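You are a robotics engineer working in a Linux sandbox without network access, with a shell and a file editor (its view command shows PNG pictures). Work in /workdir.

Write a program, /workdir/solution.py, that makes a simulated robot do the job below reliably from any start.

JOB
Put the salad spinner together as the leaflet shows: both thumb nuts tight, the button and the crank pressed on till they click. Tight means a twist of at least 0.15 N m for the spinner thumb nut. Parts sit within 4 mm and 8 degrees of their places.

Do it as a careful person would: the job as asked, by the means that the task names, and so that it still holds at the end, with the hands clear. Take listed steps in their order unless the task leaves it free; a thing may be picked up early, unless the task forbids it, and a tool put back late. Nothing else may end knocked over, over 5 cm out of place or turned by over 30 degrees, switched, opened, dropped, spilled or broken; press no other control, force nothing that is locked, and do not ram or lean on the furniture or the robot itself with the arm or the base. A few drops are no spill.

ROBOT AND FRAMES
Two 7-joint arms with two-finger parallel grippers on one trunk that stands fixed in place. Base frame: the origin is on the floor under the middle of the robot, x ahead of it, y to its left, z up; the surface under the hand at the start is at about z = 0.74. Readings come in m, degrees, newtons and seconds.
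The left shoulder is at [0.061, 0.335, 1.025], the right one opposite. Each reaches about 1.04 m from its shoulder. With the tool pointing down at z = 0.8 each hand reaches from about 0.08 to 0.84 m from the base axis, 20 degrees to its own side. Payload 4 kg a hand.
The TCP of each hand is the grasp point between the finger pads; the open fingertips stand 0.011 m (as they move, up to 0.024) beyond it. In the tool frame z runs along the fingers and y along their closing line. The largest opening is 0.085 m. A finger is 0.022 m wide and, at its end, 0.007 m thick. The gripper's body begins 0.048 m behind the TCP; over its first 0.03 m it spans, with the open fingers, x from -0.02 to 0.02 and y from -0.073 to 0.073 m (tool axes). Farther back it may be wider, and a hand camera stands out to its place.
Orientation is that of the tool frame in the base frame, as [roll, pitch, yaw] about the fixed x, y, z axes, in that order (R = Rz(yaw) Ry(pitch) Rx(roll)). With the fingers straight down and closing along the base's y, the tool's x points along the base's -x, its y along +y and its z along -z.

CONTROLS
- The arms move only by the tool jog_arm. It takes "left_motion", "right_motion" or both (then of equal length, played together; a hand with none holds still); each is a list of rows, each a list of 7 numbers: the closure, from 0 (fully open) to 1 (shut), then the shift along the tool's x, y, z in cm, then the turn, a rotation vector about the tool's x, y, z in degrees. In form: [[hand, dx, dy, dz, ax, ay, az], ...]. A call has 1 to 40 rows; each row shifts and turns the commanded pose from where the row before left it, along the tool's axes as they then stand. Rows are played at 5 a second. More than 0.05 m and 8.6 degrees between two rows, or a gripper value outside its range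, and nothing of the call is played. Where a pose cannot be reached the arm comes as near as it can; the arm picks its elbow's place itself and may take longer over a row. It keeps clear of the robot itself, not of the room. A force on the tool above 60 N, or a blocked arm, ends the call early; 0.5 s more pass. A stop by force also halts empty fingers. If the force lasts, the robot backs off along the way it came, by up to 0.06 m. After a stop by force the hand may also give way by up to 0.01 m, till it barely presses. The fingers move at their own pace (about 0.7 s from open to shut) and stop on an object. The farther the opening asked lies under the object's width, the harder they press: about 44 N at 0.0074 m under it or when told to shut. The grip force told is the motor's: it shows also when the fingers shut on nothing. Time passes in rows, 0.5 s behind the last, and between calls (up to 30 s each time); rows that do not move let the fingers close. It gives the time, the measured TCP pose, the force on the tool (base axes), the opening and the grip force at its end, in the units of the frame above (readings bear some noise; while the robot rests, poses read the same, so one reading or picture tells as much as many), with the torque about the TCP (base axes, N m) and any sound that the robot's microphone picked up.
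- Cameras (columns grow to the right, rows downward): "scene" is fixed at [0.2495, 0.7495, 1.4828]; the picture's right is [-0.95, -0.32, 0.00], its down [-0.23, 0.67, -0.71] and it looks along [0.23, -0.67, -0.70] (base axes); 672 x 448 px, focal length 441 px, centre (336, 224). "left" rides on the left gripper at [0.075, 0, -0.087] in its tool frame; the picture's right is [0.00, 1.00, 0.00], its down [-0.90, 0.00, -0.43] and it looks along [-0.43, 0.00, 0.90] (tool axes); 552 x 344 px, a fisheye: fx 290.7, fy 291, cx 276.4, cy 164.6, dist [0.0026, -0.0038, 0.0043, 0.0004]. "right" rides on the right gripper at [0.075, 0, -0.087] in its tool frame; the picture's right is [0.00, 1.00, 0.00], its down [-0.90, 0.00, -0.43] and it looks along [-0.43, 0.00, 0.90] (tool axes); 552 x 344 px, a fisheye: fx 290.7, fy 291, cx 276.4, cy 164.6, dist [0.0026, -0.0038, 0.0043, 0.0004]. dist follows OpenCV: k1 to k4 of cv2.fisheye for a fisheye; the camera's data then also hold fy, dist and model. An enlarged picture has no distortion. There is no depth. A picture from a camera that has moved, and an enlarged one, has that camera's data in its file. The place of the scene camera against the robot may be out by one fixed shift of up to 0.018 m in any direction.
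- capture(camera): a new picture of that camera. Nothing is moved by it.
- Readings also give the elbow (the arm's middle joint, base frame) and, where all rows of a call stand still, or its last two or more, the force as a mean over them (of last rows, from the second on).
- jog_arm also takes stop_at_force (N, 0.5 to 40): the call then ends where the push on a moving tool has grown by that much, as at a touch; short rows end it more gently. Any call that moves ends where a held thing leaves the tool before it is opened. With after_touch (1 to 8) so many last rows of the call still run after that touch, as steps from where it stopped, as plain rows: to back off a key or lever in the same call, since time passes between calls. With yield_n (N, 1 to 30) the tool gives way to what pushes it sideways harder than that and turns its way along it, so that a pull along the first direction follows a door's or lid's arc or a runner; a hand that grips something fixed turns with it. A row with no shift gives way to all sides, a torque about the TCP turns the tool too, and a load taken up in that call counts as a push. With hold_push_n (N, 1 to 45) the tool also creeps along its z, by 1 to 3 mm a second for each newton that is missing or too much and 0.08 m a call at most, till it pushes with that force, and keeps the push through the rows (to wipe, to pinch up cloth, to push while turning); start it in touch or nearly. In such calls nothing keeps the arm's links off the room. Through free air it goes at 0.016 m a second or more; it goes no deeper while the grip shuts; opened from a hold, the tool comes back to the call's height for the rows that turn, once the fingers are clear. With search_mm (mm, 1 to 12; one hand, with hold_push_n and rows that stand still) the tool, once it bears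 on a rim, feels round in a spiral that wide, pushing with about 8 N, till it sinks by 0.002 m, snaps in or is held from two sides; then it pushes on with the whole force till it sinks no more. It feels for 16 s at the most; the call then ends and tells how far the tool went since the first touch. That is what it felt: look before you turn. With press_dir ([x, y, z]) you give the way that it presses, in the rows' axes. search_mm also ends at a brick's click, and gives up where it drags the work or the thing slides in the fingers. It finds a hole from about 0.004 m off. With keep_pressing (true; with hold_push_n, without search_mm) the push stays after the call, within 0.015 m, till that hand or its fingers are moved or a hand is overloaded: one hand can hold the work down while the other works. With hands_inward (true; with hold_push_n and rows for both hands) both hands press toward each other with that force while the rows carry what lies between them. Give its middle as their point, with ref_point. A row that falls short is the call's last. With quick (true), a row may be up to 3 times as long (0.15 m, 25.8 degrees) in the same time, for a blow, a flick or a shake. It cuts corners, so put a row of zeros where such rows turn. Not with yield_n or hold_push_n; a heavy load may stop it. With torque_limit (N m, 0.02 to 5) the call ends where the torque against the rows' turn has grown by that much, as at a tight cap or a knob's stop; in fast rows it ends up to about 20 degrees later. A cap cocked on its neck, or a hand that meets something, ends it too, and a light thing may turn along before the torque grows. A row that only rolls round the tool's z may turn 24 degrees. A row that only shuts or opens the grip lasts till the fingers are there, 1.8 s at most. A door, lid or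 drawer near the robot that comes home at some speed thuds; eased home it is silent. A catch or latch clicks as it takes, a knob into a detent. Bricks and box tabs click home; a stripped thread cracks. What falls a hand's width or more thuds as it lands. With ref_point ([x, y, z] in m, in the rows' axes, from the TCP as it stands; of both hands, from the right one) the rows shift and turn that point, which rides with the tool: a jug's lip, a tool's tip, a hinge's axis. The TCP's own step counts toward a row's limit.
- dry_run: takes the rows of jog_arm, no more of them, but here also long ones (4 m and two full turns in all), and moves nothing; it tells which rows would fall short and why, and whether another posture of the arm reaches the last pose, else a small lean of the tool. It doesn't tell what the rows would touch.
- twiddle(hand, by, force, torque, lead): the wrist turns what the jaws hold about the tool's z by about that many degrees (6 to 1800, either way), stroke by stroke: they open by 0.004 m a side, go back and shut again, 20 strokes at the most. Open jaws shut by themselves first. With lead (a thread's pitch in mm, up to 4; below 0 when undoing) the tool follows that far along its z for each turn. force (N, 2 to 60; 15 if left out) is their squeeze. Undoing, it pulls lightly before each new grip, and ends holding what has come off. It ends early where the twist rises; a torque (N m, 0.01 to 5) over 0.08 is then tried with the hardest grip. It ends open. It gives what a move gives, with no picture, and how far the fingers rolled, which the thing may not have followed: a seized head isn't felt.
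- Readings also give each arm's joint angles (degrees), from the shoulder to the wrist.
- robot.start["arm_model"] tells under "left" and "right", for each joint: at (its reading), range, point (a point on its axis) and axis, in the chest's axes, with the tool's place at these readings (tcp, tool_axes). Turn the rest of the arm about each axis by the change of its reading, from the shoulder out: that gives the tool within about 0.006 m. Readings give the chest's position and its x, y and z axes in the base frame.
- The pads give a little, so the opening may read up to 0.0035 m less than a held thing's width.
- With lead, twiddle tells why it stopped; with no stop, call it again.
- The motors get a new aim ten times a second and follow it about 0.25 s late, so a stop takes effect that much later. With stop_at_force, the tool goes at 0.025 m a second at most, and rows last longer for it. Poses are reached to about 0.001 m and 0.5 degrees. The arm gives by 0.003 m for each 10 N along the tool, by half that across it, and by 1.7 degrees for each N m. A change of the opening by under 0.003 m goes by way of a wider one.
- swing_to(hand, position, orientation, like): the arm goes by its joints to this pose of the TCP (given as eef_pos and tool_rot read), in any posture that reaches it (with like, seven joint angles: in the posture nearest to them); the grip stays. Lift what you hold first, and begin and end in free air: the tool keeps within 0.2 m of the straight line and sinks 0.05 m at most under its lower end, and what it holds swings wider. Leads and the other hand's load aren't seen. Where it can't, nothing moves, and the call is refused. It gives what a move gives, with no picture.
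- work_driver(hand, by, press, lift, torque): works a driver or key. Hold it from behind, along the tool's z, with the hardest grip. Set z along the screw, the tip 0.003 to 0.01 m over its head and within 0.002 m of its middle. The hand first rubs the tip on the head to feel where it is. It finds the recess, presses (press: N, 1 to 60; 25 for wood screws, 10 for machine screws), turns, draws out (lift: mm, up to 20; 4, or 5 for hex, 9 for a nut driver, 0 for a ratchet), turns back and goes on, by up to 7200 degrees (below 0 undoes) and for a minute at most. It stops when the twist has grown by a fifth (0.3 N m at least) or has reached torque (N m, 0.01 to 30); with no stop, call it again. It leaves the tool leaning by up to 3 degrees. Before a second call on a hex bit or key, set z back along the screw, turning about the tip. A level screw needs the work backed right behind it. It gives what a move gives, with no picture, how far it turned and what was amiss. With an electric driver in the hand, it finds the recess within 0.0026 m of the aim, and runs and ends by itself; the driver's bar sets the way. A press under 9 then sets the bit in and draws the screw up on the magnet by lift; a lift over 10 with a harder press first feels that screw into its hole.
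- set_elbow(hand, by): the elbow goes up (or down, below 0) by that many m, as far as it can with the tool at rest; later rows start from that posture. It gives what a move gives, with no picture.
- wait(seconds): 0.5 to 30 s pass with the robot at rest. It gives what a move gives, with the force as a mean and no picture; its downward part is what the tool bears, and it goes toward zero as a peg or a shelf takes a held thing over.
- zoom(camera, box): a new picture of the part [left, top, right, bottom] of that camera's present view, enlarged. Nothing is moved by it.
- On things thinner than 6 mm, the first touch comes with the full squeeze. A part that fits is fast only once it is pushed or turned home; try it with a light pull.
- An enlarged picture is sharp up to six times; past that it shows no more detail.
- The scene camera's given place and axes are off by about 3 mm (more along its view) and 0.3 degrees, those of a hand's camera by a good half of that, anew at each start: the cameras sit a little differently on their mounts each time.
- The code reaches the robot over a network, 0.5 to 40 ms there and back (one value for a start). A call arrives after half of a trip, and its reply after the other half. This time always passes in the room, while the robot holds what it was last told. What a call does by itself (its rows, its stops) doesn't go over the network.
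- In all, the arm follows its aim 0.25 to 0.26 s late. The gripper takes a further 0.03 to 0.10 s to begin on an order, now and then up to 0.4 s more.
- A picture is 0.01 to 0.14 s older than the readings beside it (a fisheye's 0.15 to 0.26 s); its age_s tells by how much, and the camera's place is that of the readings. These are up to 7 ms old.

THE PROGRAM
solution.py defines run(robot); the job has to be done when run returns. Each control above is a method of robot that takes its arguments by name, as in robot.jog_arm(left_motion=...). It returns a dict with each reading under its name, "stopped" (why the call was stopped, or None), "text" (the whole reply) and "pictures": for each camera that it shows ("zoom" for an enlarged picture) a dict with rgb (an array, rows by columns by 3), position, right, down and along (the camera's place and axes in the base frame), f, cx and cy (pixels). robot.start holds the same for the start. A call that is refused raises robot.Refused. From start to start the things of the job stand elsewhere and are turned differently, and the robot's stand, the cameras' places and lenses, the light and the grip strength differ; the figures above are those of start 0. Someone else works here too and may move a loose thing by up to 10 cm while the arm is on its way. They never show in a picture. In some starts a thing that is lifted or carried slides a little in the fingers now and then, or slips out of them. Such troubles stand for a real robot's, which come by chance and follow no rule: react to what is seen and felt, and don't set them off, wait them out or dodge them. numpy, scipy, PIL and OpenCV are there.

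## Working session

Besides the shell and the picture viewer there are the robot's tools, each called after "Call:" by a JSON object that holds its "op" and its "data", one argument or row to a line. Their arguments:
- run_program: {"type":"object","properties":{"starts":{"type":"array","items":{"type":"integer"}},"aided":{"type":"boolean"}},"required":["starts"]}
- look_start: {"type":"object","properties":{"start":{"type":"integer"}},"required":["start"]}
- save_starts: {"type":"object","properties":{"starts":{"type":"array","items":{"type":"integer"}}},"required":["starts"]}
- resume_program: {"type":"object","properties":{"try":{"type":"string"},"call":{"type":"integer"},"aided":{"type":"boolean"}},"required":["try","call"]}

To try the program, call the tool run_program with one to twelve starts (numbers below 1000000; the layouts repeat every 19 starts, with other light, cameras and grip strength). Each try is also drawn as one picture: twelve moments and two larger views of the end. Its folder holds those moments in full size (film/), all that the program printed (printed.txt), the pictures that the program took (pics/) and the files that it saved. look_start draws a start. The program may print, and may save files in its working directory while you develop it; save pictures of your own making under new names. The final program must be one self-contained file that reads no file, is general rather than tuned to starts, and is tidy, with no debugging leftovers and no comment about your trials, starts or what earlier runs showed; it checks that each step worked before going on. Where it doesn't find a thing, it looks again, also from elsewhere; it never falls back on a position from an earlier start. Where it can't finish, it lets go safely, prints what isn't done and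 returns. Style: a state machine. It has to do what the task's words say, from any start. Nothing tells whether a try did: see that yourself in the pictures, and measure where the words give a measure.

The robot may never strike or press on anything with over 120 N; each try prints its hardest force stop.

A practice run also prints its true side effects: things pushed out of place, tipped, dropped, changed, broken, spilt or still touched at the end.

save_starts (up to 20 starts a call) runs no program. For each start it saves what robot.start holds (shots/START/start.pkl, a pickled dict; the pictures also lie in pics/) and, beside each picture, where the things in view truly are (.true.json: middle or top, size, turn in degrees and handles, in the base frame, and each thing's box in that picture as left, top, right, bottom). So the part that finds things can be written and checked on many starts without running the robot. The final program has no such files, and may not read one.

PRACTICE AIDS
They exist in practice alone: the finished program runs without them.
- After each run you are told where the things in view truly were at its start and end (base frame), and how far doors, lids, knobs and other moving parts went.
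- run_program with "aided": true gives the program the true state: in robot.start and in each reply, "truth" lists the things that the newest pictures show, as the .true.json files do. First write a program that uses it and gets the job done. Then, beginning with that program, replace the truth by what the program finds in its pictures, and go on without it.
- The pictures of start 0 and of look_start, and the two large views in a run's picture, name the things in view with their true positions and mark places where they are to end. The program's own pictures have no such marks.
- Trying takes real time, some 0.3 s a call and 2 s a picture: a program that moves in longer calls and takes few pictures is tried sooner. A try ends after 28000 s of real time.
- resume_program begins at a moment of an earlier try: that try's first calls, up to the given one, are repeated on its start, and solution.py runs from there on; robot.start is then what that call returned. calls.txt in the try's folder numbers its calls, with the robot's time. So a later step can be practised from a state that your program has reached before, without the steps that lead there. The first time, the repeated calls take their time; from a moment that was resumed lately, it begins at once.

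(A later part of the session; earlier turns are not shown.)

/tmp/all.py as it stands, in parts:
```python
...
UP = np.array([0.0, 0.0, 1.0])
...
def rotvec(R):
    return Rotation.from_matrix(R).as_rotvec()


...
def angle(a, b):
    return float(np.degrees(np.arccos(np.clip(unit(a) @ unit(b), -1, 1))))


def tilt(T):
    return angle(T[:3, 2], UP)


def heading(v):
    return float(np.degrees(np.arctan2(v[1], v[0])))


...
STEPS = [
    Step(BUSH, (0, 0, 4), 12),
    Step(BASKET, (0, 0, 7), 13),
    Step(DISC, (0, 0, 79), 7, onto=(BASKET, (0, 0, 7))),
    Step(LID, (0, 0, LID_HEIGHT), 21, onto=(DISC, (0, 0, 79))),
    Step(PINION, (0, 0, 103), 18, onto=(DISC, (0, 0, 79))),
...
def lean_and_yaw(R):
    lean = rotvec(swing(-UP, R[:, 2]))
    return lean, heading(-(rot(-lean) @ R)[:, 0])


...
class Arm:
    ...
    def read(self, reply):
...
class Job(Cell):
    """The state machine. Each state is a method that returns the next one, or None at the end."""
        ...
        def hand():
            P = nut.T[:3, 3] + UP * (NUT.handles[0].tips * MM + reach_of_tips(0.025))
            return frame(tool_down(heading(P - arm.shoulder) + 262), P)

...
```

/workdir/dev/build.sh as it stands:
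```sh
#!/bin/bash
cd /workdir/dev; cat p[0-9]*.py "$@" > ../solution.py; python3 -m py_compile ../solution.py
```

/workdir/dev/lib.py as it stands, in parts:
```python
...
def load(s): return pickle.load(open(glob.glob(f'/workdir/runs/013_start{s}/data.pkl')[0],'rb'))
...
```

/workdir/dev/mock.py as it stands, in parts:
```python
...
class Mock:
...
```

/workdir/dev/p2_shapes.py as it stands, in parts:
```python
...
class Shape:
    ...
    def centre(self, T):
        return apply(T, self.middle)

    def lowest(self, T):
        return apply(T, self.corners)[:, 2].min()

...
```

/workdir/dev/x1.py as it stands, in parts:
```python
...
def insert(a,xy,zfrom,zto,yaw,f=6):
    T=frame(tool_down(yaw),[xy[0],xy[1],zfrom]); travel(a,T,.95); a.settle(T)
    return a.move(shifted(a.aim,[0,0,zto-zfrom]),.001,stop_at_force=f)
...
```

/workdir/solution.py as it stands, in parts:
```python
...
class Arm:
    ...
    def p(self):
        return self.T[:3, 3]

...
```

```bash
cd /workdir/dev; cat mock.py lib.py x1.py
```

```text
"""Crude offline stand-in for the robot: exercises the code paths and the planners."""
from lib import *
COL={'red':(190,40,35),'orange':(225,115,35),'yellow':(225,180,40),'green':(70,150,50),'blue':(45,95,175),'purple':(110,50,135),'dark':(42,42,46),None:(225,222,215)}
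def layout(s):
    f=f'/tmp/layout{s}.pkl'
    if os.path.exists(f): return pickle.load(open(f,'rb'))
    tr={}
    for c in ('scene','left','right'):
        for t in json.load(open(f'/workdir/shots/{s}/pics/000_{c}.true.json'))['things']:
            if not any(k[0]==t['name'] and span(v['centre'],t['centre'])<.004 for k,v in tr.items()): tr[t['name'],len(tr)]=t
    out=[]; d=load(s) if s in SS else None
    if d: CC=truecal(d); tr={(n,i):t for n,l in d['truth'].items() for i,t in enumerate(l)}
    for (n,_),t in tr.items():
        P=np.array(t['centre'])
        if 'board' in n: out.append((n,frame(about(UP,t['yaw']),[*P[:2],.74])))
        elif n in NAMES:
            sh=NAMES[n]; R=about(UP,t['yaw'])@about([0,1,0],t['tilt']) if not(sh is CRANK and t['tilt']>60) else about(UP,t['yaw'])@about([1,0,0],90)
            T=frame(R,P-R@sh.middle)
            if d and (t['tilt'] or not sh.round):
                for u,got in d['looks']:
                    if u['name']==n and span(u['centre'],P)<.004: T=measure(sh,T,[mkview(e,CC[e[0]]) for e in got])[1]; T=T if t['tilt'] else levelled(sh,T); T=shifted(T,(P-sh.centre(T))*(sh is not CRANK))
            if not t['tilt']: T[2,3]=t['foot_top_z'][0]
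            T=shifted(T,UP*max(0,.74-sh.lowest(T))); out.append((n,T))
    pickle.dump(out,open(f,'wb')); return out
class Mock:
    class Refused(Exception): pass
    def __init__(m,s,events=()):
        m.start=pickle.load(open(f'/workdir/shots/{s}/start.pkl','rb')); m.t=0; m.calls=0; m.pics=0; m.events=list(events); m.rng=np.random.default_rng(s)
        m.things=[]; m.boards=[]
        for n,T in layout(s):
            if 'board' in n: m.boards.append(Thing(BOARD,T)); m.boards[-1].grey='grey' in n
            else: m.things.append(Thing(NAMES[n],T))
        m.pegs=[Thing(PEGS,b.T) for b in m.boards if b.grey]
        m.A={k:Arm(m,k) for k in ('left','right')}; m.hold={k:None for k in m.A}; m.inn=[]; m.warned=set()
        m.bowl=[t for t in m.things if t.shape is BOWL][0]; m.S=frame(about(UP,-90),m.bowl.T[:3,3]); m.screw=0; m.heard=''
        m.err={k:frame(rot(m.rng.normal(0,.002,3)),m.rng.normal(0,.001,3)) for k in m.A}
        for a in m.A.values(): a.Mz=0
    def reply(m,stopped=None):
        r=dict(stopped=stopped,text=m.heard,time=m.t); m.heard=''; m.calls+=1
        for k,a in m.A.items():
            r.update({k+'_eef_pos':a.T[:3,3].copy(),k+'_tool_rot':Rotation.from_matrix(a.T[:3,:3]).as_euler('xyz',degrees=True),k+'_finger_gap':a.gap,k+'_force':[0,0,0],k+'_moment':[0,0,a.Mz],k+'_joint angles':[0]*6+[(180-a.posture(a.T)[2])*a.roll_sign],k+'_elbow':[0,0,0],k+'_gripper_force':0})
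        return r
    def warn(m,*a):
        k=(m.job.done,)+a[:2]
        if k not in m.warned: m.warned.add(k); print('   WARN step',m.job.done,*a)
    def wait(m,seconds): m.t+=seconds; return m.reply()
    def set_elbow(m,hand,by): m.t+=1; return m.reply()
    def support(m,t,T):
        if t not in m.inn and span(T[:,3],m.S[:,3])<.09 and len(m.inn)<13:
            st=STEPS[len(m.inn)]; seat=st.pose(m.S); ok=span(T[:,3],seat[:,3])<(.0012 if t.shape is not LID else .002) and tilt(T)<4
            return T[2,3]-seat[2,3]-(st.rest if ok else st.entry)*MM,ok
        return t.shape.lowest(T)-(.748 if any(BOARD.solids[0].distance(apply(inv(b.T),[[*t.shape.centre(T)[:2],.744]]))[0]<0 for b in m.boards) else .74),False
    def fingers(m,k,gap):
        a=m.A[k]
        if m.hold[k] and gap>a.gap:
            t=m.hold[k][0]; m.hold[k]=None; a.Mz=0
            if t not in m.inn:
                h,ok=m.support(t,t.T)
                if h>.004: m.warn('released high',t.shape.name,h)
                if ok:
                    st=STEPS[len(m.inn)]
                    if t.shape is LID: m.S=frame(levelled(LID,t.T)[:3,:3],m.S[:3,3])
                    t.T=shifted(st.pose(m.S),UP*st.rest*MM); m.inn.append(t); m.screw=0
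                elif tilt(t.T)<30 and t.shape is not CRANK: t.T=levelled(t.shape,t.T); t.T=shifted(t.T,-UP*m.support(t,t.T)[0])
        if not m.hold[k] and gap<a.gap:
            for t in m.things[::-1]:
                for h in t.shape.handles:
                    Q=apply(inv(a.T)@t.T,[[*(np.array(h.at)*MM),z*MM] for z in np.linspace(h.low,h.high,12)]); w=h.width*MM
                    if gap<w<a.gap and not m.hold[k] and ((abs(Q[:,0])<(.07 if h.flat else .011))&(abs(Q[:,1])<(a.gap-w)/2+.001)&(Q[:,2]<(.08 if h.flat else reach_of_tips(w)))&(Q[:,2]>-.02)).sum()>2:
                        m.hold[k]=[t,Grasp(None,h,w,0).centred(inv(a.T)@t.T)]; a.gap=w
        if not m.hold[k]: a.gap=gap
    def jog_arm(m,left_motion=None,right_motion=None,stop_at_force=None,torque_limit=None):
        k='left' if left_motion else 'right'; a=m.A[k]; rows=left_motion or right_motion; m.t+=.5
        assert 0<len(rows)<=40
        for r in rows:
            roll=np.hypot(r[4],r[5])<.01
            assert np.linalg.norm(r[1:4])<=5 and np.linalg.norm(r[4:])<=(24 if roll else 8.6),r
        for r in rows:
            m.t+=max(.2,np.linalg.norm(r[1:4])/2.5 if stop_at_force else 0); m.fingers(k,.085*(1-r[0]))
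            T=a.T@frame(rot(np.radians(r[4:])),np.array(r[1:4])/100); stop=None; H=m.hold[k]
            for e in list(m.events):
                if e(m,k,T): m.events.remove(e)
            H=m.hold[k]
            if H and H[0] not in m.inn:
                h,_=m.support(H[0],T@H[1])
                if h<0 and T[2,3]<a.T[2,3]-1e-5:
                    if not stop_at_force or h<-.006: m.warn('load rams',H[0].shape.name,h)
                    else: T=shifted(T,-UP*h); stop='force'
                H[0].T=T@H[1]
            elif H and H[0].shape is NUT:
                m.screw+=r[6]; H[0].T[2,3]=m.S[2,3]+(133-min(m.screw,2160)/360)*MM; a.Mz=max(0,m.screw-2160)*.02
                if torque_limit and a.Mz>torque_limit: stop='torque'
            elif a.gap==0 and stop_at_force and len(m.inn)>11:
                t=m.inn[-1]; h=T[2,3]-.024-t.T[2,3]-t.shape.bodies[0].high
                if h<0 and span(T[:,3],t.T[:,3])<.005:
                    if stop_at_force>12: m.heard='heard: snap'; t.T=STEPS[len(m.inn)-1].pose(m.S)
                    T=shifted(T,-UP*h); stop='force'
            a.T=T
            if a.effort(T)>15: m.warn('effort',k,round(a.effort(T)),np.round(a.posture(T),2),m.state)
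            P=apply(T,hand_skin(round(a.gap,3),round(a.gap,3))[0])
            if P[:,2].min()<.93:
                if P[:,2].min()<.74: m.warn('table',k,P[:,2].min(),m.state)
                for t in m.things+m.boards+m.pegs:
                    if not(H and t is H[0]) and span(t.centre,T[:,3])<.3:
                        d=min(s.distance(apply(inv(t.T),P[P[:,2]<.93])).min() for s in t.shape.solids)
                        if d<-.0003: m.warn('hand hits',t.shape.name,round(d*1e3,1),m.state)
                        if H and H[0] not in m.inn and t not in m.inn and t is not m.bowl and t.shape is not BOARD:
                            d=min(s.distance(apply(inv(t.T)@H[0].T,H[0].shape.corners)).min() for s in t.shape.solids)
                            if d<-.001: m.warn('load hits',t.shape.name,round(d*1e3,1),m.state)
            if stop: return m.reply(stop)
        return m.reply()
    def render(m,k,pic):
        a=m.A[k]; told=a.T@a.mount; pic.update(position=told[:3,3],right=told[:3,0],down=told[:3,1],along=told[:3,2]); m.pics+=1
        c=Camera(pic,told@m.err[k]); im=np.empty_like(pic['rgb']); im[:]=(200,170,130); L=[]
        def fill(P,col,hull=True):
            if ((P-c.eye)@c.T[:3,2]).min()<.004 and c.dist is None: P=P[(P-c.eye)@c.T[:3,2]>.004]
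            if len(P)>2: cv2.fillPoly(im,[cv2.convexHull(np.round(np.clip(c.project(P),-9e3,9e3)*16).astype(np.int32))],[int(x) for x in col],cv2.LINE_8,4)
        def line(P,col,w=1):
            if len(P)==4: P=np.vstack([np.linspace(p,q,20) for p,q in zip(P,np.roll(P,-1,0))])
            ok=(P-c.eye)@c.T[:3,2]>.01
            if ok.all(): cv2.polylines(im,[np.round(np.clip(c.project(P),-9e3,9e3)*16).astype(np.int32)],True,[int(x) for x in col],w,cv2.LINE_AA,4)
        for b in m.boards: fill(apply(b.T,BOARD.solids[0].skin(.02)),(140,140,140) if b.grey else (235,232,228))
        for t in m.things+m.pegs:
            sh=t.shape; col=np.array(COL[sh.colour] if sh is not PEGS else (110,110,110)); down=t.T[2,2]<0
            for b in ([peg(88,8,9.9),peg(88,21.9,22,kind='rim')] if sh is LID else [peg(75,0,2)] if sh is BASKET else [])+sh.bodies:
                P=apply(t.T,b.corners); z=P[:,2].max() if b.kind!='rim' else t.T[2,3]+.01
                if sh is DISC and b.radius<.005 and t in m.inn and len(m.inn)>3: P=P[P[:,2]>m.S[2,3]+.11]; P=np.vstack([P,P*[1,1,0]+UP*(m.S[2,3]+.103)])
                if sh in(LID,PLUNGER,CRANK_GEAR) and z>m.S[2,3]+.13 and t in m.inn and len(m.inn)>8: P=P.copy(); P[:,2]=np.maximum(P[:,2],m.S[2,3]+.1267)
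                L.append((z,fill,P,(240,238,230) if b.kind=='white' else col*(1-.22*(sh.bodies.index(b)%2 if b in sh.bodies else -.2))*(.85 if sh is not COVER else 1)))
            for e in sh.edges:
                P=apply(t.T,e)
                if unit(apply(inv(t.T),c.eye)-e[0])[2]*(1 if e[0,2] else -1)>.1:
                    small=np.ptp(e[:,0])<.0125 and not(sh in(PLUNGER,CRANK_GEAR))
                    z=max(apply(t.T,sh.corners)[:,2].max() if sh.size<.03 else 0,P[:,2].max())+1e-5*(1+small)
                    if sh in(BOWL,BASKET,LID) and np.ptp(e[:,0])>.1:
                        if e is sh.edges[0]:
                            Q=apply(t.T,sh.edges[1])
                            for i in range(0,96,2): j=(i+np.arange(3))%96; L.append((z,fill,np.vstack([P[j],Q[j]]),col*.7))
                    else: L.append((z,fill,P,col*.3 if small else col*1.12))
        for kk,b in m.A.items():
            if kk==k: L+=[(9,fill,apply(b.T,blk.skin(.02)),(25,25,25)) for blk in finger_blocks(b.gap)]
        for _,f,*args in sorted(L,key=lambda e:e[0]): f(*args)
        pic['rgb']=np.clip(cv2.GaussianBlur(im,(0,0),.7)+m.rng.normal(0,1.5,im.shape),0,255).astype(np.uint8); m.last=pic; return pic
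    def capture(m,camera): return dict(text='',pictures={camera:m.render(camera,dict(m.start['pictures'][camera]))})
    def zoom(m,camera,box):
        p=m.start['pictures'][camera]; c=Camera(p,np.eye(4)); l,t,r,b=box; assert 0<=l<r<=552 and 0<=t<b<=344,box
        q=np.array([c.ray((u,v)) for u in(l,r) for v in(t,b)]); q=q[:,:2]/q[:,2:]; w=np.ptp(q,axis=0).max(); f=552/w; mid=(q.max(0)+q.min(0))/2
        return dict(text='',pictures={'zoom':m.render(camera,dict(rgb=np.zeros((552,552,3),np.uint8),f=f,cx=276-mid[0]*f,cy=276-mid[1]*f))})
def play(s,events=(),verbose=False):
    m=Mock(s,events); job=m.job=Job(m); t0=time.time(); trace=[]
    for n in 'survey prepare find search take put_down carry fit check press screw recover finish give_up'.split():
        def wrap_(n=n,f=getattr(job,n)):
            m.state=n; t1=time.time(); d=job.done
            try: return f()
            except Trouble as e: print('   TROUBLE',job.done,n,e); raise
            finally:
                if n not in('prepare','find','take','carry','fit','check','press','screw') or time.time()-t1>12: trace.append(f'{d}:{n}({time.time()-t1:.0f})')
                if verbose: print(d,n,'%.1f'%(time.time()-t1),flush=True)
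        setattr(job,n,wrap_)
    job.run(); print(s,'done',job.done,'sim %.0f s'%m.t,'calls',m.calls,'pics',m.pics,'cpu %.0f'%(time.time()-t0),*trace,flush=True); return m
if __name__=='__main__':
    for s in sys.argv[1:]: play(int(s),verbose='V' in os.environ)
import sys,glob,pickle,json,os,time
sys.path.insert(0,'/workdir')
src=''.join(open(f).read() for f in sorted(glob.glob('/workdir/dev/p[0-9]*.py')))
open('/tmp/all.py','w').write(src)
exec(compile(src,'/tmp/all.py','exec'))
np.set_printoptions(precision=1,suppress=True,linewidth=200)
def draw(view,items):
    im=view.rgb[...,::-1].copy()
    for shape,T in items:
        P,n,o,c=contour(shape,T,view)
        for (u,v),k in zip(view.project(P),o): cv2.circle(im,(int(u*16),int(v*16)),12,(255,0,255) if k else (255,255,0),-1,cv2.LINE_AA,4)
    return im
def crop(view,im,P,size,out=200):
    u,v=view.project(P); s=size*view.scale(P)/out
    return cv2.warpAffine(im,np.array([[s,0,u-s*out/2],[0,s,v-s*out/2]]),(out,out),flags=cv2.WARP_INVERSE_MAP|cv2.INTER_LINEAR)
def sheet(ims,cols=3,scale=1,out='/workdir/m.png'):
    h=max(i.shape[0] for i in ims);w=max(i.shape[1] for i in ims)
    ims=[cv2.copyMakeBorder(i,0,h-i.shape[0],0,w-i.shape[1],0) for i in ims]
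    while len(ims)%cols: ims.append(ims[0]*0)
    m=np.vstack([np.hstack(ims[i:i+cols]) for i in range(0,len(ims),cols)])
    cv2.imwrite(out,cv2.resize(m,None,fx=scale,fy=scale,interpolation=cv2.INTER_AREA))
def load(s): return pickle.load(open(glob.glob(f'/workdir/runs/013_start{s}/data.pkl')[0],'rb'))
SS=[2,3,5,6,7,11,13,16]
NAMES={'spinner bowl':BOWL,'pivot bush':BUSH,'spinner basket':BASKET,'drive disc':DISC,'spinner lid':LID,'red pinion':PINION,'blue idler gear':IDLER,'orange crank gear':CRANK_GEAR,'brake plunger':PLUNGER,'gear cover':COVER,'spinner thumb nut':NUT,'brake button':BUTTON,'spinner crank':CRANK}
def mkview(e,C=np.eye(4)):
    v=View(e[3],C); v.cover(finger_blocks(e[2]),e[1]); return v
def truecal(d):
    out={}
    for side,names in (('left',('drive disc','spinner basket','spinner bowl')),('right',('spinner lid','gear cover'))):
        C=np.eye(4); items=[]
        for t,got in d['looks']:
            if t['name'] in names and got[0][0]==side and t['tilt']==0 and t['name']!='gear cover':
                sh=NAMES[t['name']]; vs=[mkview(e) for e in got]; P=np.array(t['centre'])
                T=measure(sh,frame(None,P-sh.middle),vs)[1]; T=levelled(sh,T); T=shifted(T,P-sh.centre(T)); 
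                if sh is not BOWL: T[2,3]=t['foot_top_z'][0]
                items.append((sh,T,vs))
        for reach in np.array((6,5,4,3,2,1.5,1,.7,.5))*MM:
            terms=[]
            for sh,T,vs in items:
                for view in vs:
                    view.T=view.told@C; P,n,o,w=misfits(sh,T,view,reach); own=-edge_rows(view,P,n,view.eye); ax=view.T[:3,:3]
                    terms.append((np.c_[own[:,:3]@ax,own[:,3:]@ax],o,w,np.full(len(P),max(.4*reach*view.scale(sh.centre(T)),1.5))))
            x=robust_step(*(np.concatenate(c) for c in zip(*terms)),slack((1.5,)*3,(.2,)*3),np.r_[-C[:3,3],-rotvec(C[:3,:3])]); C=C@frame(rot(x[3:]),x[:3])
        out[side]=C
    return out
import pickle
LOG=open('log.txt','w',buffering=1)
def say(*a): print(*a,file=LOG)
np.set_printoptions(precision=1,suppress=True,linewidth=200)
TR={}
def log(arm,r):
    if 'truth' in r:
        TR.clear()
        for t in r['truth']: TR.setdefault(t['name'],[]).append(t)
    extra=[l for l in r['text'].split('\n') if not l.startswith(('left_','right_','chest','time','left joints','right joints'))]
    l,y=lean_and_yaw(arm.T[:3,:3])
    say(' ',r['time'],arm.side[0],arm.p*1e3,'yaw%.1f'%y,np.degrees(l[:2]),'F',arm.force,'Mz',arm.moment[2],'gap%.1f'%(arm.gap*1e3),arm.squeeze,'w%.0f'%arm.winding,'el',np.round(arm.elbow*100).astype(int),' '.join(extra)[:260])
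def travel(a,T,z=.93):
    A=a.aim; up=frame(A[:3,:3],[A[0,3],A[1,3],max(A[2,3],z)]); B=frame(T[:3,:3],[T[0,3],T[1,3],max(T[2,3],z)])
    a.play(a.straight(A,up)+a.wound(up,B,a.winding)+a.straight(B,T))
def snap(robot,a,P,size,name):
    if not a.at_rest: a.wait()
    c=frame(np.array([[0,1,0],[-.902,0,-.4315],[-.4315,0,.902]]).T,[.075,0,-.087]); C=a.T@c
    v=View(dict(pickle.load(open('/workdir/shots/0/start.pkl','rb'))['pictures'][a.side],position=C[:3,3],right=C[:3,0],down=C[:3,1],along=C[:3,2]))
    u,w=v.project(np.array(P)); s=min(171,max(46,size/2*v.scale(np.array(P)))); u=np.clip(u,s,552-s);w=np.clip(w,s,344-s)
    r=robot.zoom(camera=a.side,box=[int(u-s),int(w-s),int(u-s)+int(2*s),int(w-s)+int(2*s)]); z=r['pictures']['zoom']
    pickle.dump(z,open(name+'.pkl','wb')); cv2.imwrite(name+'.png',z['rgb'][...,::-1])
def truth(robot,n,i=0,cam='scene'):
    r=robot.capture(camera=cam); t=[t for t in r['truth'] if t['name']==n][i]; say('TRUTH',t); return t
def pick(a,xy,ztip,yaw,w):
    a.closure=1-(w+.012)/.085
    T=frame(tool_down(yaw),[xy[0],xy[1],ztip+reach_of_tips(w)])
    travel(a,shifted(T,[0,0,.03]),.95); a.settle(shifted(T,[0,0,.03]),tries=1); a.move(shifted(a.aim,[0,0,-.03]),.005,stop_at_force=5); a.set_gap(0)
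    return a.T.copy()
def insert(a,xy,zfrom,zto,yaw,f=6):
    T=frame(tool_down(yaw),[xy[0],xy[1],zfrom]); travel(a,T,.95); a.settle(T)
    return a.move(shifted(a.aim,[0,0,zto-zfrom]),.001,stop_at_force=f)
def release(a,w):
    a.set_gap(w); a.move(shifted(a.aim,[0,0,.1]))
import pickle
```

```bash
cd /workdir/dev; cat > h.py <<'EOF'


# ---- development harness
import pickle, time, sys, os, traceback
LOG = open(os.environ.get('DEVLOG', 'log.txt'), 'w', buffering=1)
np.set_printoptions(precision=1, suppress=True, linewidth=220)
TRUE_NAMES = {'bowl': 'spinner bowl', 'basket': 'spinner basket', 'lid': 'spinner lid', 'thumb nut': 'spinner thumb nut', 'crank': 'spinner crank', 'bare lid': 'spinner lid', 'covered lid': 'spinner lid'}
SHAPES = {k: v for k, v in list(globals().items()) if isinstance(v, Shape)}
def say(*a): print(*a, file=LOG)
def show(shape, T): return '%s c%s foot%.1f tilt%.1f yaw%.1f' % (shape.name, shape.centre(T) * 1e3, T[2, 3] * 1e3, tilt(T), heading(T[:, 0]))
class Proxy:
    def __init__(self, robot, n=0):
        self.robot, self.start, self.Refused, self.n, self.truth, self.t = robot, robot.start, robot.Refused, n, [], 0
        self.out = None if 'DEVLOG' in os.environ else open('replies.pkl', 'wb')
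        self.keep(robot.start)
    def keep(self, r):
        if self.out:
            r = dict(r)
            if r.get('pictures'): r['pictures'] = {k: dict(p, rgb=cv2.imencode('.png', p['rgb'])[1]) for k, p in r['pictures'].items()}
            pickle.dump((self.n, r), self.out); self.out.flush()
    def __getattr__(self, name):
        def call(**kw):
            self.n += 1
            try: r = getattr(self.robot, name)(**kw)
            except self.Refused as e:
                say('  #%d %s REFUSED %s' % (self.n, name, e)); self.keep(dict(refused=str(e))); raise
            self.keep(r); self.t = r.get('time', self.t)
            if r.get('truth'): self.truth = r['truth']
            side = kw.get('hand') or kw.get('camera') or ('left' if 'left_motion' in kw else 'right' if 'right_motion' in kw else self.__dict__.get('side', 'left'))
            self.side = side; rows = kw.get(side + '_motion'); k = side + '_'
            opts = ' '.join('%s=%s' % (a[:4], b) for a, b in kw.items() if 'motion' not in a and a not in ('camera', 'hand'))
            extra = ' '.join(l for l in r.get('text', '').split('\n') if not l.startswith(('left_', 'right_', 'chest', 'time', 'left joints', 'right joints', 'truth')))[:200]
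            if name in ('zoom', 'capture') or k + 'eef_pos' not in r: say('  #%d %s %s %s' % (self.n, name, side[0], opts))
            else:
                l, y = lean_and_yaw(Rotation.from_euler('xyz', r[k + 'tool_rot'], degrees=True).as_matrix())
                say('  #%d %.0fs %s %s%s %s' % (self.n, self.t, side[0], name[:4], len(rows) if rows else '', opts), np.array(r[k + 'eef_pos']) * 1e3, 'yaw%.1f' % y, np.degrees(l[:2]), 'F', np.array(r[k + 'force']), 'Mz%.2f gap%.1f/%.0fN j7 %.0f el' % (r[k + 'moment'][2], r[k + 'finger_gap'] * 1e3, r[k + 'gripper_force'], r[k + 'joint angles'][6]), np.round(np.array(r[k + 'elbow']) * 100).astype(int), extra)
            return r
        return call
def versus(shape, T):
    L = [t for t in PROXY.truth if t['name'] == TRUE_NAMES.get(shape.name, shape.name)]
    if not L: return ''
    t = min(L, key=lambda t: np.linalg.norm(t['centre'] - shape.centre(T)))
    d = (shape.centre(T) - t['centre']) * 1e3; d[2] = (shape.lowest(T) - t['foot_top_z'][0]) * 1e3
    return '| err %s true tilt %s yaw %s' % (d, t.get('tilt'), t.get('yaw'))
DEPTH = [0]
def traced(name):
    f = globals()[name]
    def g(*a, **k):
        DEPTH[0] += 1; t0 = time.process_time()
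        try: r = f(*a, **k)
        finally: DEPTH[0] -= 1
        if not DEPTH[0]:
            if name in ('measure', 'best_fit'): say('    %s[%s] q%.2f' % (name, sys._getframe(1).f_code.co_name, r[0]), show(a[0], r[1]), versus(a[0], r[1]))
            elif name == 'calibration': say('    calibration', None if r is None else (r[:3, 3] * 1e3, np.degrees(rotvec(r[:3, :3])) * 10))
            elif name == 'sightings': say('    sightings', a[0].name, [('%.2f' % q, a[0].centre(T) * 1e3) for q, T in r[:4]])
            elif name in ('plan_fitting', 'plan_turning'):
                G = r if name == 'plan_fitting' or r is None else r[0]
                say('    ' + name, None if G is None else ('w', G.width, 'gap', G.gap, 'tcp', G.hand[:3, 3] * 1e3, 'lean %.0f' % angle(G.hand[:3, 2], -UP), 'slant %.0f' % angle((a[1].T @ G.hand)[:3, 2], -UP)), '%.1fs' % (time.process_time() - t0))
            elif name == 'plan_putting_down': say('    plan_putting_down', None if r is None else show(a[1], r))
        return r
    globals()[name] = g
for _n in 'measure best_fit calibration sightings plan_fitting plan_turning plan_putting_down'.split(): traced(_n)
class Saver(pickle.Pickler):
    def persistent_id(self, o):
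        if isinstance(o, Shape): return [k for k, v in SHAPES.items() if v is o][0]
        if isinstance(o, Proxy): return 'proxy'
        if o is PROXY.Refused: return 'refused'
        for c in (Thing, Arm, Grasp, Handle):
            if o is c: return 'class:' + c.__name__
class Loader(pickle.Unpickler):
    def persistent_load(self, k): return PROXY if k == 'proxy' else PROXY.Refused if k == 'refused' else globals()[k[6:]] if k.startswith('class:') else SHAPES[k]
STATE_NAMES = 'survey prepare find search take put_down carry fit check press screw recover finish give_up'.split()
def instrument(job):
    for n in STATE_NAMES:
        def w(n=n, f=getattr(job, n)):
            say('== %d %s %s call %d' % (job.done, STEPS[min(job.done, 12)].shape.name, n, PROXY.n))
            if PROXY.out:
                os.makedirs('states', exist_ok=True)
                with open('states/%04d_%s.pkl' % (PROXY.n, n), 'wb') as o: Saver(o).dump({k: v for k, v in job.__dict__.items() if k not in STATE_NAMES})
            if job.done >= STOP_AT: return None
            try: return f()
            except Trouble as e: say('   TROUBLE', job.done, n, e); NOTES.append('%d:%s:%s' % (job.done, n, str(e)[-28:])); raise
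            finally:
                if n in ('search', 'put_down'): NOTES.append('%d:%s' % (job.done, n))
        setattr(job, n, w)
NOTES, STOP_AT, RESUME = [], 99, None
def run(robot):
    global PROXY
    PROXY = Proxy(robot)
    if RESUME:
        job = Job.__new__(Job); path = RESUME(robot) if callable(RESUME) else RESUME
        job.__dict__.update(Loader(open(path, 'rb')).load()); PROXY.n, first = int(os.path.basename(path)[:4]), os.path.basename(path)[5:-4]
        instrument(job); survey = job.survey
        def once(): job.survey = survey; return getattr(job, first)
        job.survey = once
    else:
        job = Job(PROXY); instrument(job)
    try: job.run()
    except Exception: say(traceback.format_exc()); print(traceback.format_exc()[-400:])
    print('done', job.done, 'calls', PROXY.n, 'cpu %.0f' % time.process_time(), *NOTES)
EOF
cat > replay.py <<'EOF'
"""replay.py RUNDIR STATEFILE : runs one state offline on the logged replies"""
import os,sys,glob
os.environ.setdefault('DEVLOG','/dev/stdout')
from lib import *
exec(compile(open('/workdir/dev/h.py').read(),'h.py','exec'))
def replies(d):
    out={}; f=open(d+'/replies.pkl','rb')
    while True:
        try: n,r=pickle.load(f)
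        except EOFError: return out
        out[n]=r
def decoded(r):
    r=dict(r)
    if r.get('pictures'): r['pictures']={k:dict(p,rgb=cv2.imdecode(p['rgb'],1)) for k,p in r['pictures'].items()}
    return r
class Tape:
    class Refused(Exception): pass
    def __init__(s,d,n): s.R=replies(d); s.n=n; s.start=decoded(s.R[min(s.R)])
    def __getattr__(s,name):
        def call(**kw):
            s.n+=1; r=decoded(s.R[s.n])
            if 'refused' in r: raise s.Refused(r['refused'])
            return r
        return call
def rundir(run,s): return glob.glob(f'/workdir/runs/{run:03d}_start{s}')[0]
def state(run,s,n,name='*'):
    global PROXY
    d=rundir(run,s); PROXY=Proxy(Tape(d,n),n); job=Job.__new__(Job)
    job.__dict__.update(Loader(open(sorted(glob.glob(f'{d}/states/{n:04d}_{name}.pkl'))[0],'rb')).load()); return job
EOF
cat > /tmp/mh.py <<'EOF'
import os,sys; os.chdir('/tmp'); sys.path.insert(0,'/workdir/dev')
import mock; exec(open('/workdir/dev/h.py').read(),mock.__dict__)
m=mock.Mock(3); m.job=type('J',(),dict(done=0))(); m.state=''; mock.STOP_AT=1; mock.run(m)
EOF
time python3 /tmp/mh.py; head -70 /tmp/log.txt | cut -c1-220; ls /tmp/states
```

```text
Traceback (most recent call last):
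  File "/tmp/mh.py", line 3, in <module>
    m=mock.Mock(3); m.job=type('J',(),dict(done=0))(); m.state=''; mock.STOP_AT=1; mock.run(m)
  File "/workdir/dev/mock.py", line 30, in __init__
    for n,T in layout(s):
               ~~~~~~^^^
  File "/workdir/dev/mock.py", line 21, in layout
    if u['name']==n and span(u['centre'],P)<.004: T=measure(sh,T,[mkview(e,CC[e[0]]) for e in got])[1]; T=T if t['tilt'] else levelled(sh,T); T=shifted(T,(P-sh.centre(T))*(sh is not CRANK))
                                                    ~~~~~~~^^^^^^^^^^^^^^^^^^^^^^^^^^^^^^^^^^^^^^^^
  File "<string>", line 53, in g
  File "<string>", line 40, in versus
NameError: name 'PROXY' is not defined. Did you mean: 'Proxy'?

real	0m3.289s
user	0m3.077s
sys	0m0.232s
ls: cannot access '/tmp/states': No such file or directory
```

```bash
cd /workdir/dev; sed -i 's/^NOTES, STOP_AT, RESUME = \[\], 99, None/NOTES, STOP_AT, RESUME, PROXY = [], 99, None, None/; s/L = \[t for t in PROXY.truth if/L = [t for t in (PROXY.truth if PROXY else []) if/' h.py; sed -i 's/^import mock;/import mock; mock.layout(3);/' /tmp/mh.py; time python3 /tmp/mh.py; tail -70 /tmp/log.txt | cut -c1-220; ls /tmp/states
```

```text
   WARN step 0 effort right 24 [  0.6  86.3 320.6   0. ] 
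   WARN step 0 effort left 109 [ 0.6 81.1 19.6  0. ] 
done 1 calls 131 cpu 64 0:put_down 0:put_down
  #73 82s l jog_3  [585.1 273.3 793.6] yaw-80.0 [55.1  9.7] F [0 0 0] Mz0.00 gap24.0/0N j7 -141 el [0 0 0] 
== 0 pivot bush prepare call 73
== 0 pivot bush find call 73
  #74 83s l jog_1  [585.1 273.3 806.5] yaw-80.0 [55.1  9.7] F [0 0 0] Mz0.00 gap24.0/0N j7 -141 el [0 0 0] 
  #75 87s l jog_16  [ 609.7  316.8 1040. ] yaw180.0 [ 0. -0.] F [0 0 0] Mz0.00 gap24.0/0N j7 -2 el [0 0 0] 
  #76 87s l jog_1  [ 609.7  316.8 1040. ] yaw180.0 [ 0. -0.] F [0 0 0] Mz0.00 gap85.0/0N j7 -2 el [0 0 0] 
  #77 88s l wait seco=0.5 [ 609.7  316.8 1040. ] yaw180.0 [ 0. -0.] F [0 0 0] Mz0.00 gap85.0/0N j7 -2 el [0 0 0] 
  #78 zoom l box=[229, 74, 321, 166]
  #79 90s l jog_6  [ 436.2  419.5 1040. ] yaw180.0 [ -0. -18.] F [0 0 0] Mz0.00 gap85.0/0N j7 20 el [0 0 0] 
  #80 90s l wait seco=0.5 [ 436.2  419.5 1040. ] yaw180.0 [ -0. -18.] F [0 0 0] Mz0.00 gap85.0/0N j7 20 el [0 0 0] 
  #81 zoom l box=[304, 14, 396, 106]
== 0 pivot bush take call 81
  #82 92s l jog_8  [573.8 316.6 848.9] yaw-143.5 [ 2.4 -3.2] F [0 0 0] Mz0.00 gap30.0/0N j7 -42 el [0 0 0] 
  #83 94s l jog_7 stop=7 [573.8 316.6 814.3] yaw-143.5 [ 2.4 -3.2] F [0 0 0] Mz0.00 gap30.0/0N j7 -43 el [0 0 0] 
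  #84 95s l wait seco=0.5 [573.8 316.6 814.3] yaw-143.5 [ 2.4 -3.2] F [0 0 0] Mz0.00 gap30.0/0N j7 -43 el [0 0 0] 
  #85 zoom l box=[232, 132, 324, 224]
  #86 96s l jog_3 stop=5.0 [574.8 317.9 799.4] yaw-143.6 [ 2.2 -3. ] F [0 0 0] Mz0.00 gap30.0/0N j7 -43 el [0 0 0] 
  #87 98s l jog_10 stop=5.0 [575.9 318.7 779.5] yaw-143.6 [ 2.2 -3. ] F [0 0 0] Mz0.00 gap30.0/0N j7 -43 el [0 0 0] 
  #88 99s l jog_1  [575.9 318.7 779.5] yaw-143.6 [ 2.2 -3. ] F [0 0 0] Mz0.00 gap16.0/0N j7 -43 el [0 0 0] 
  #89 100s l jog_5  [575.9 318.7 795.5] yaw-143.6 [ 2.2 -3. ] F [0 0 0] Mz0.00 gap16.0/0N j7 -43 el [0 0 0] 
== 0 pivot bush put_down call 89
  #90 101s l jog_1  [575.9 318.7 813.4] yaw-143.6 [ 2.2 -3. ] F [0 0 0] Mz0.00 gap16.0/0N j7 -42 el [0 0 0] 
  #91 102s l jog_1  [575.5 318.5 813.4] yaw-150.0 [ 2.  -3.5] F [0 0 0] Mz0.00 gap16.0/0N j7 -36 el [0 0 0] 
  #92 103s l jog_3 stop=7 [575.5 318.5 798.8] yaw-150.0 [ 2.  -3.5] F [0 0 0] Mz0.00 gap16.0/0N j7 -36 el [0 0 0] 
  #93 108s l jog_27 stop=4 [575.5 318.5 779.5] yaw-150.0 [ 2.  -3.5] F [0 0 0] Mz0.00 gap16.0/0N j7 -36 el [0 0 0] 
  #94 108s l jog_1  [575.5 318.5 779.5] yaw-150.0 [ 2.  -3.5] F [0 0 0] Mz0.00 gap24.0/0N j7 -36 el [0 0 0] 
  #95 109s l jog_3  [573.4 317.2 814.4] yaw-150.0 [ 2.  -3.5] F [0 0 0] Mz0.00 gap24.0/0N j7 -36 el [0 0 0] 
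== 0 pivot bush prepare call 95
== 0 pivot bush find call 95
  #96 110s l jog_1  [573.4 317.2 820.7] yaw-150.0 [ 2.  -3.5] F [0 0 0] Mz0.00 gap24.0/0N j7 -36 el [0 0 0] 
  #97 112s l jog_7  [ 610.2  316.8 1040. ] yaw180.0 [ 0. -0.] F [0 0 0] Mz0.00 gap24.0/0N j7 -2 el [0 0 0] 
  #98 113s l jog_1  [ 610.2  316.8 1040. ] yaw180.0 [ 0. -0.] F [0 0 0] Mz0.00 gap85.0/0N j7 -2 el [0 0 0] 
  #99 113s l wait seco=0.5 [ 610.2  316.8 1040. ] yaw180.0 [ 0. -0.] F [0 0 0] Mz0.00 gap85.0/0N j7 -2 el [0 0 0] 
  #100 zoom l box=[229, 74, 321, 166]
  #101 115s l jog_6  [ 435.7  419.9 1040. ] yaw180.0 [ -0. -18.] F [0 0 0] Mz0.00 gap85.0/0N j7 20 el [0 0 0] 
  #102 115s l wait seco=0.5 [ 435.7  419.9 1040. ] yaw180.0 [ -0. -18.] F [0 0 0] Mz0.00 gap85.0/0N j7 20 el [0 0 0] 
  #103 zoom l box=[304, 14, 396, 106]
== 0 pivot bush take call 103
  #104 118s l jog_8  [576.6 319.1 849.9] yaw-136.7 [-0.  0.] F [0 0 0] Mz0.00 gap30.0/0N j7 -45 el [0 0 0] 
  #105 120s l jog_8 stop=7 [576.6 319.1 814.4] yaw-136.7 [-0.  0.] F [0 0 0] Mz0.00 gap30.0/0N j7 -45 el [0 0 0] 
  #106 120s l wait seco=0.5 [576.6 319.1 814.4] yaw-136.7 [-0.  0.] F [0 0 0] Mz0.00 gap30.0/0N j7 -45 el [0 0 0] 
  #107 zoom l box=[232, 132, 324, 224]
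  #108 121s l jog_3 stop=5.0 [576.7 319.8 799.5] yaw-136.8 [-0.3  0. ] F [0 0 0] Mz0.00 gap30.0/0N j7 -44 el [0 0 0] 
  #109 124s l jog_10 stop=5.0 [576.7 319.8 779.5] yaw-136.8 [-0.3  0. ] F [0 0 0] Mz0.00 gap30.0/0N j7 -44 el [0 0 0] 
  #110 124s l jog_1  [576.7 319.8 779.5] yaw-136.8 [-0.3  0. ] F [0 0 0] Mz0.00 gap16.0/0N j7 -44 el [0 0 0] 
  #111 126s l jog_5  [576.7 319.8 795.5] yaw-136.8 [-0.3  0. ] F [0 0 0] Mz0.00 gap16.0/0N j7 -44 el [0 0 0] 
== 0 pivot bush carry call 111
  #112 127s l jog_1  [576.7 319.8 813.4] yaw-136.8 [-0.3  0. ] F [0 0 0] Mz0.00 gap16.0/0N j7 -45 el [0 0 0] 
  #113 129s l jog_11  [544.   27.1 886.9] yaw149.2 [-0.  0.] F [0 0 0] Mz0.00 gap16.0/0N j7 -2 el [0 0 0] 
  #114 133s l jog_17 stop=7 [544.   27.1 804.9] yaw149.2 [-0.  0.] F [0 0 0] Mz0.00 gap16.0/0N j7 -2 el [0 0 0] 
== 0 pivot bush fit call 114
  #115 134s l wait seco=0.5 [544.   27.1 804.9] yaw149.2 [-0.  0.] F [0 0 0] Mz0.00 gap16.0/0N j7 -2 el [0 0 0] 
  #116 zoom l box=[233, 168, 325, 260]
  #117 zoom l box=[139, 46, 419, 326]
  #118 134s l jog_1  [544.   26.9 804.9] yaw149.2 [ 0.  -0.1] F [0 0 0] Mz0.00 gap16.0/0N j7 -2 el [0 0 0] 
  #119 136s l jog_4 stop=5.0 [544.   26.9 795.8] yaw149.2 [ 0.  -0.1] F [0 0 0] Mz0.00 gap16.0/0N j7 -2 el [0 0 0] 
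  #120 137s l jog_4 stop=5.0 [544.   26.9 789.8] yaw149.2 [ 0.  -0.1] F [0 0 0] Mz0.00 gap16.0/0N j7 -2 el [0 0 0] 
  #121 141s l jog_20 stop=5.0 [544.   26.9 775.5] yaw149.2 [ 0.  -0.1] F [0 0 0] Mz0.00 gap16.0/0N j7 -2 el [0 0 0] 
  #122 141s l jog_1  [544.   26.9 775.5] yaw149.2 [ 0.  -0.1] F [0 0 0] Mz0.00 gap24.0/0N j7 -2 el [0 0 0] 
  #123 142s l jog_3  [543.9  26.9 810.5] yaw149.2 [ 0.  -0.1] F [0 0 0] Mz0.00 gap24.0/0N j7 -2 el [0 0 0] 
== 0 pivot bush check call 123
  #124 143s l jog_3  [543.9  26.9 879.4] yaw149.2 [ 0.  -0.1] F [0 0 0] Mz0.00 gap24.0/0N j7 -2 el [0 0 0] 
  #125 145s l jog_7  [ 562.   112.8 1040. ] yaw180.0 [ 0. -0.] F [0 0 0] Mz0.00 gap24.0/0N j7 -24 el [0 0 0] 
  #126 146s l jog_1  [ 562.   112.8 1040. ] yaw180.0 [ 0. -0.] F [0 0 0] Mz0.00 gap85.0/0N j7 -24 el [0 0 0] 
  #127 147s l wait seco=0.5 [ 562.   112.8 1040. ] yaw180.0 [ 0. -0.] F [0 0 0] Mz0.00 gap85.0/0N j7 -24 el [0 0 0] 
  #128 zoom l box=[258, 28, 442, 212]
  #129 148s l jog_6  [ 488.3  -64.9 1040. ] yaw180.0 [ -0. -18.] F [0 0 0] Mz0.00 gap85.0/0N j7 -54 el [0 0 0] 
  #130 149s l wait seco=0.5 [ 488.3  -64.9 1040. ] yaw180.0 [ -0. -18.] F [0 0 0] Mz0.00 gap85.0/0N j7 -54 el [0 0 0] 
  #131 zoom l box=[110, 30, 290, 210]
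== 1 basket prepare call 131
0000_survey.pkl
0048_prepare.pkl
0054_find.pkl
0060_take.pkl
0067_put_down.pkl
0073_find.pkl
0073_prepare.pkl
0081_take.pkl
0089_put_down.pkl
0095_find.pkl
0095_prepare.pkl
0103_take.pkl
0111_carry.pkl
0114_fit.pkl
0123_check.pkl
0131_prepare.pkl
real	1m4.134s
user	1m1.965s
sys	0m1.899s
```

```bash
head -64 /tmp/log.txt | cut -c1-200 | grep -v wait
```

```text
== 0 pivot bush survey call 0
  #1 6s r jog_25  [ 360. -340. 1060.] yaw180.0 [ 0. -0.] F [0 0 0] Mz0.00 gap85.0/0N j7 1 el [0 0 0] 
  #2 7s r set_ by=0.3 [ 360. -340. 1060.] yaw180.0 [ 0. -0.] F [0 0 0] Mz0.00 gap85.0/0N j7 1 el [0 0 0] 
  #3 12s l jog_24  [ 360.  380. 1060.] yaw180.0 [ 0. -0.] F [0 0 0] Mz0.00 gap85.0/0N j7 8 el [0 0 0] 
  #4 13s l set_ by=0.3 [ 360.  380. 1060.] yaw180.0 [ 0. -0.] F [0 0 0] Mz0.00 gap85.0/0N j7 8 el [0 0 0] 
  #5 14s r jog_3  [ 460. -340. 1060.] yaw180.0 [ 0. -0.] F [0 0 0] Mz0.00 gap85.0/0N j7 1 el [0 0 0] 
  #7 capture r 
  #8 16s r jog_4  [ 610. -340. 1060.] yaw180.0 [ -0. -15.] F [0 0 0] Mz0.00 gap85.0/0N j7 1 el [0 0 0] 
  #10 capture r 
  #11 18s r jog_7  [ 610. -100. 1060.] yaw180.0 [ -0. -15.] F [0 0 0] Mz0.00 gap85.0/0N j7 -28 el [0 0 0] 
  #13 capture r 
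  #14 20s r jog_4  [ 460. -100. 1060.] yaw180.0 [ 0. -0.] F [0 0 0] Mz0.00 gap85.0/0N j7 -31 el [0 0 0] 
  #16 capture r 
  #17 22s r jog_7  [ 488.  -141.3 1030. ] yaw132.0 [-14.9 -13.4] F [0 0 0] Mz0.00 gap85.0/0N j7 -92 el [0 0 0] 
  #19 zoom r box=[189, 28, 363, 202]
  #20 25s r jog_10  [ 591.1 -173.3 1030. ] yaw-163.0 [-2.3  7.7] F [0 0 0] Mz0.00 gap85.0/0N j7 -0 el [0 0 0] 
  #22 zoom r box=[189, 28, 363, 202]
  #23 28s r jog_10  [ 522.7 -258.3 1030. ] yaw-98.0 [19.8 -2.8] F [0 0 0] Mz0.00 gap85.0/0N j7 92 el [0 0 0] 
  #25 zoom r box=[189, 28, 363, 202]
  #26 32s r jog_12  [ 360. -340. 1060.] yaw180.0 [ 0. -0.] F [0 0 0] Mz0.00 gap85.0/0N j7 1 el [0 0 0] 
  #27 33s r set_ by=0.3 [ 360. -340. 1060.] yaw180.0 [ 0. -0.] F [0 0 0] Mz0.00 gap85.0/0N j7 1 el [0 0 0] 
  #28 34s l jog_3  [ 460.  380. 1060.] yaw180.0 [ 0. -0.] F [0 0 0] Mz0.00 gap85.0/0N j7 6 el [0 0 0] 
  #30 capture l 
  #31 36s l jog_4  [ 610.  380. 1060.] yaw180.0 [ -0. -15.] F [0 0 0] Mz0.00 gap85.0/0N j7 6 el [0 0 0] 
  #33 capture l 
  #34 38s l jog_7  [ 610.  130. 1060.] yaw180.0 [ -0. -15.] F [0 0 0] Mz0.00 gap85.0/0N j7 -25 el [0 0 0] 
  #36 capture l 
  #37 40s l jog_4  [ 460.  130. 1060.] yaw180.0 [ 0. -0.] F [0 0 0] Mz0.00 gap85.0/0N j7 -27 el [0 0 0] 
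  #39 capture l 
  #40 43s l jog_12  [ 383.6  304.3 1030. ] yaw98.4 [-19.8  -2.9] F [0 0 0] Mz0.00 gap85.0/0N j7 103 el [0 0 0] 
  #42 zoom l box=[190, 29, 362, 201]
  #43 46s l jog_10  [ 450.9  219.4 1030. ] yaw163.4 [2.3 7.7] F [0 0 0] Mz0.00 gap85.0/0N j7 0 el [0 0 0] 
  #45 zoom l box=[189, 28, 363, 202]
  #46 49s l jog_10  [ 346.9  184.7 1030. ] yaw-131.6 [ 15.  -13.3] F [0 0 0] Mz0.00 gap85.0/0N j7 -103 el [0 0 0] 
  #48 zoom l box=[190, 29, 362, 201]
== 0 pivot bush prepare call 48
  #49 52s l jog_7  [ 561.6  111.9 1040. ] yaw180.0 [ 0. -0.] F [0 0 0] Mz0.00 gap85.0/0N j7 -24 el [0 0 0] 
  #51 zoom l box=[258, 28, 442, 212]
  #52 54s l jog_6  [ 488.1  -65.3 1040. ] yaw180.0 [ -0. -18.] F [0 0 0] Mz0.00 gap85.0/0N j7 -54 el [0 0 0] 
  #54 zoom l box=[110, 30, 290, 210]
== 0 pivot bush find call 54
  #55 57s l jog_13  [ 251.6  361.  1040. ] yaw180.0 [ 0. -0.] F [0 0 0] Mz0.00 gap85.0/0N j7 8 el [0 0 0] 
  #57 zoom l box=[154, 14, 246, 106]
  #58 60s l jog_6  [ 334.5  562.9 1040. ] yaw180.0 [ 0. -0.] F [0 0 0] Mz0.00 gap85.0/0N j7 40 el [0 0 0] 
  #60 zoom l box=[304, 74, 396, 166]
== 0 pivot bush take call 60
```

```bash
cd /workdir/dev; ./build.sh h.py; wc ../solution.py
```

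```text
 2068 12755 99816 ../solution.py
```

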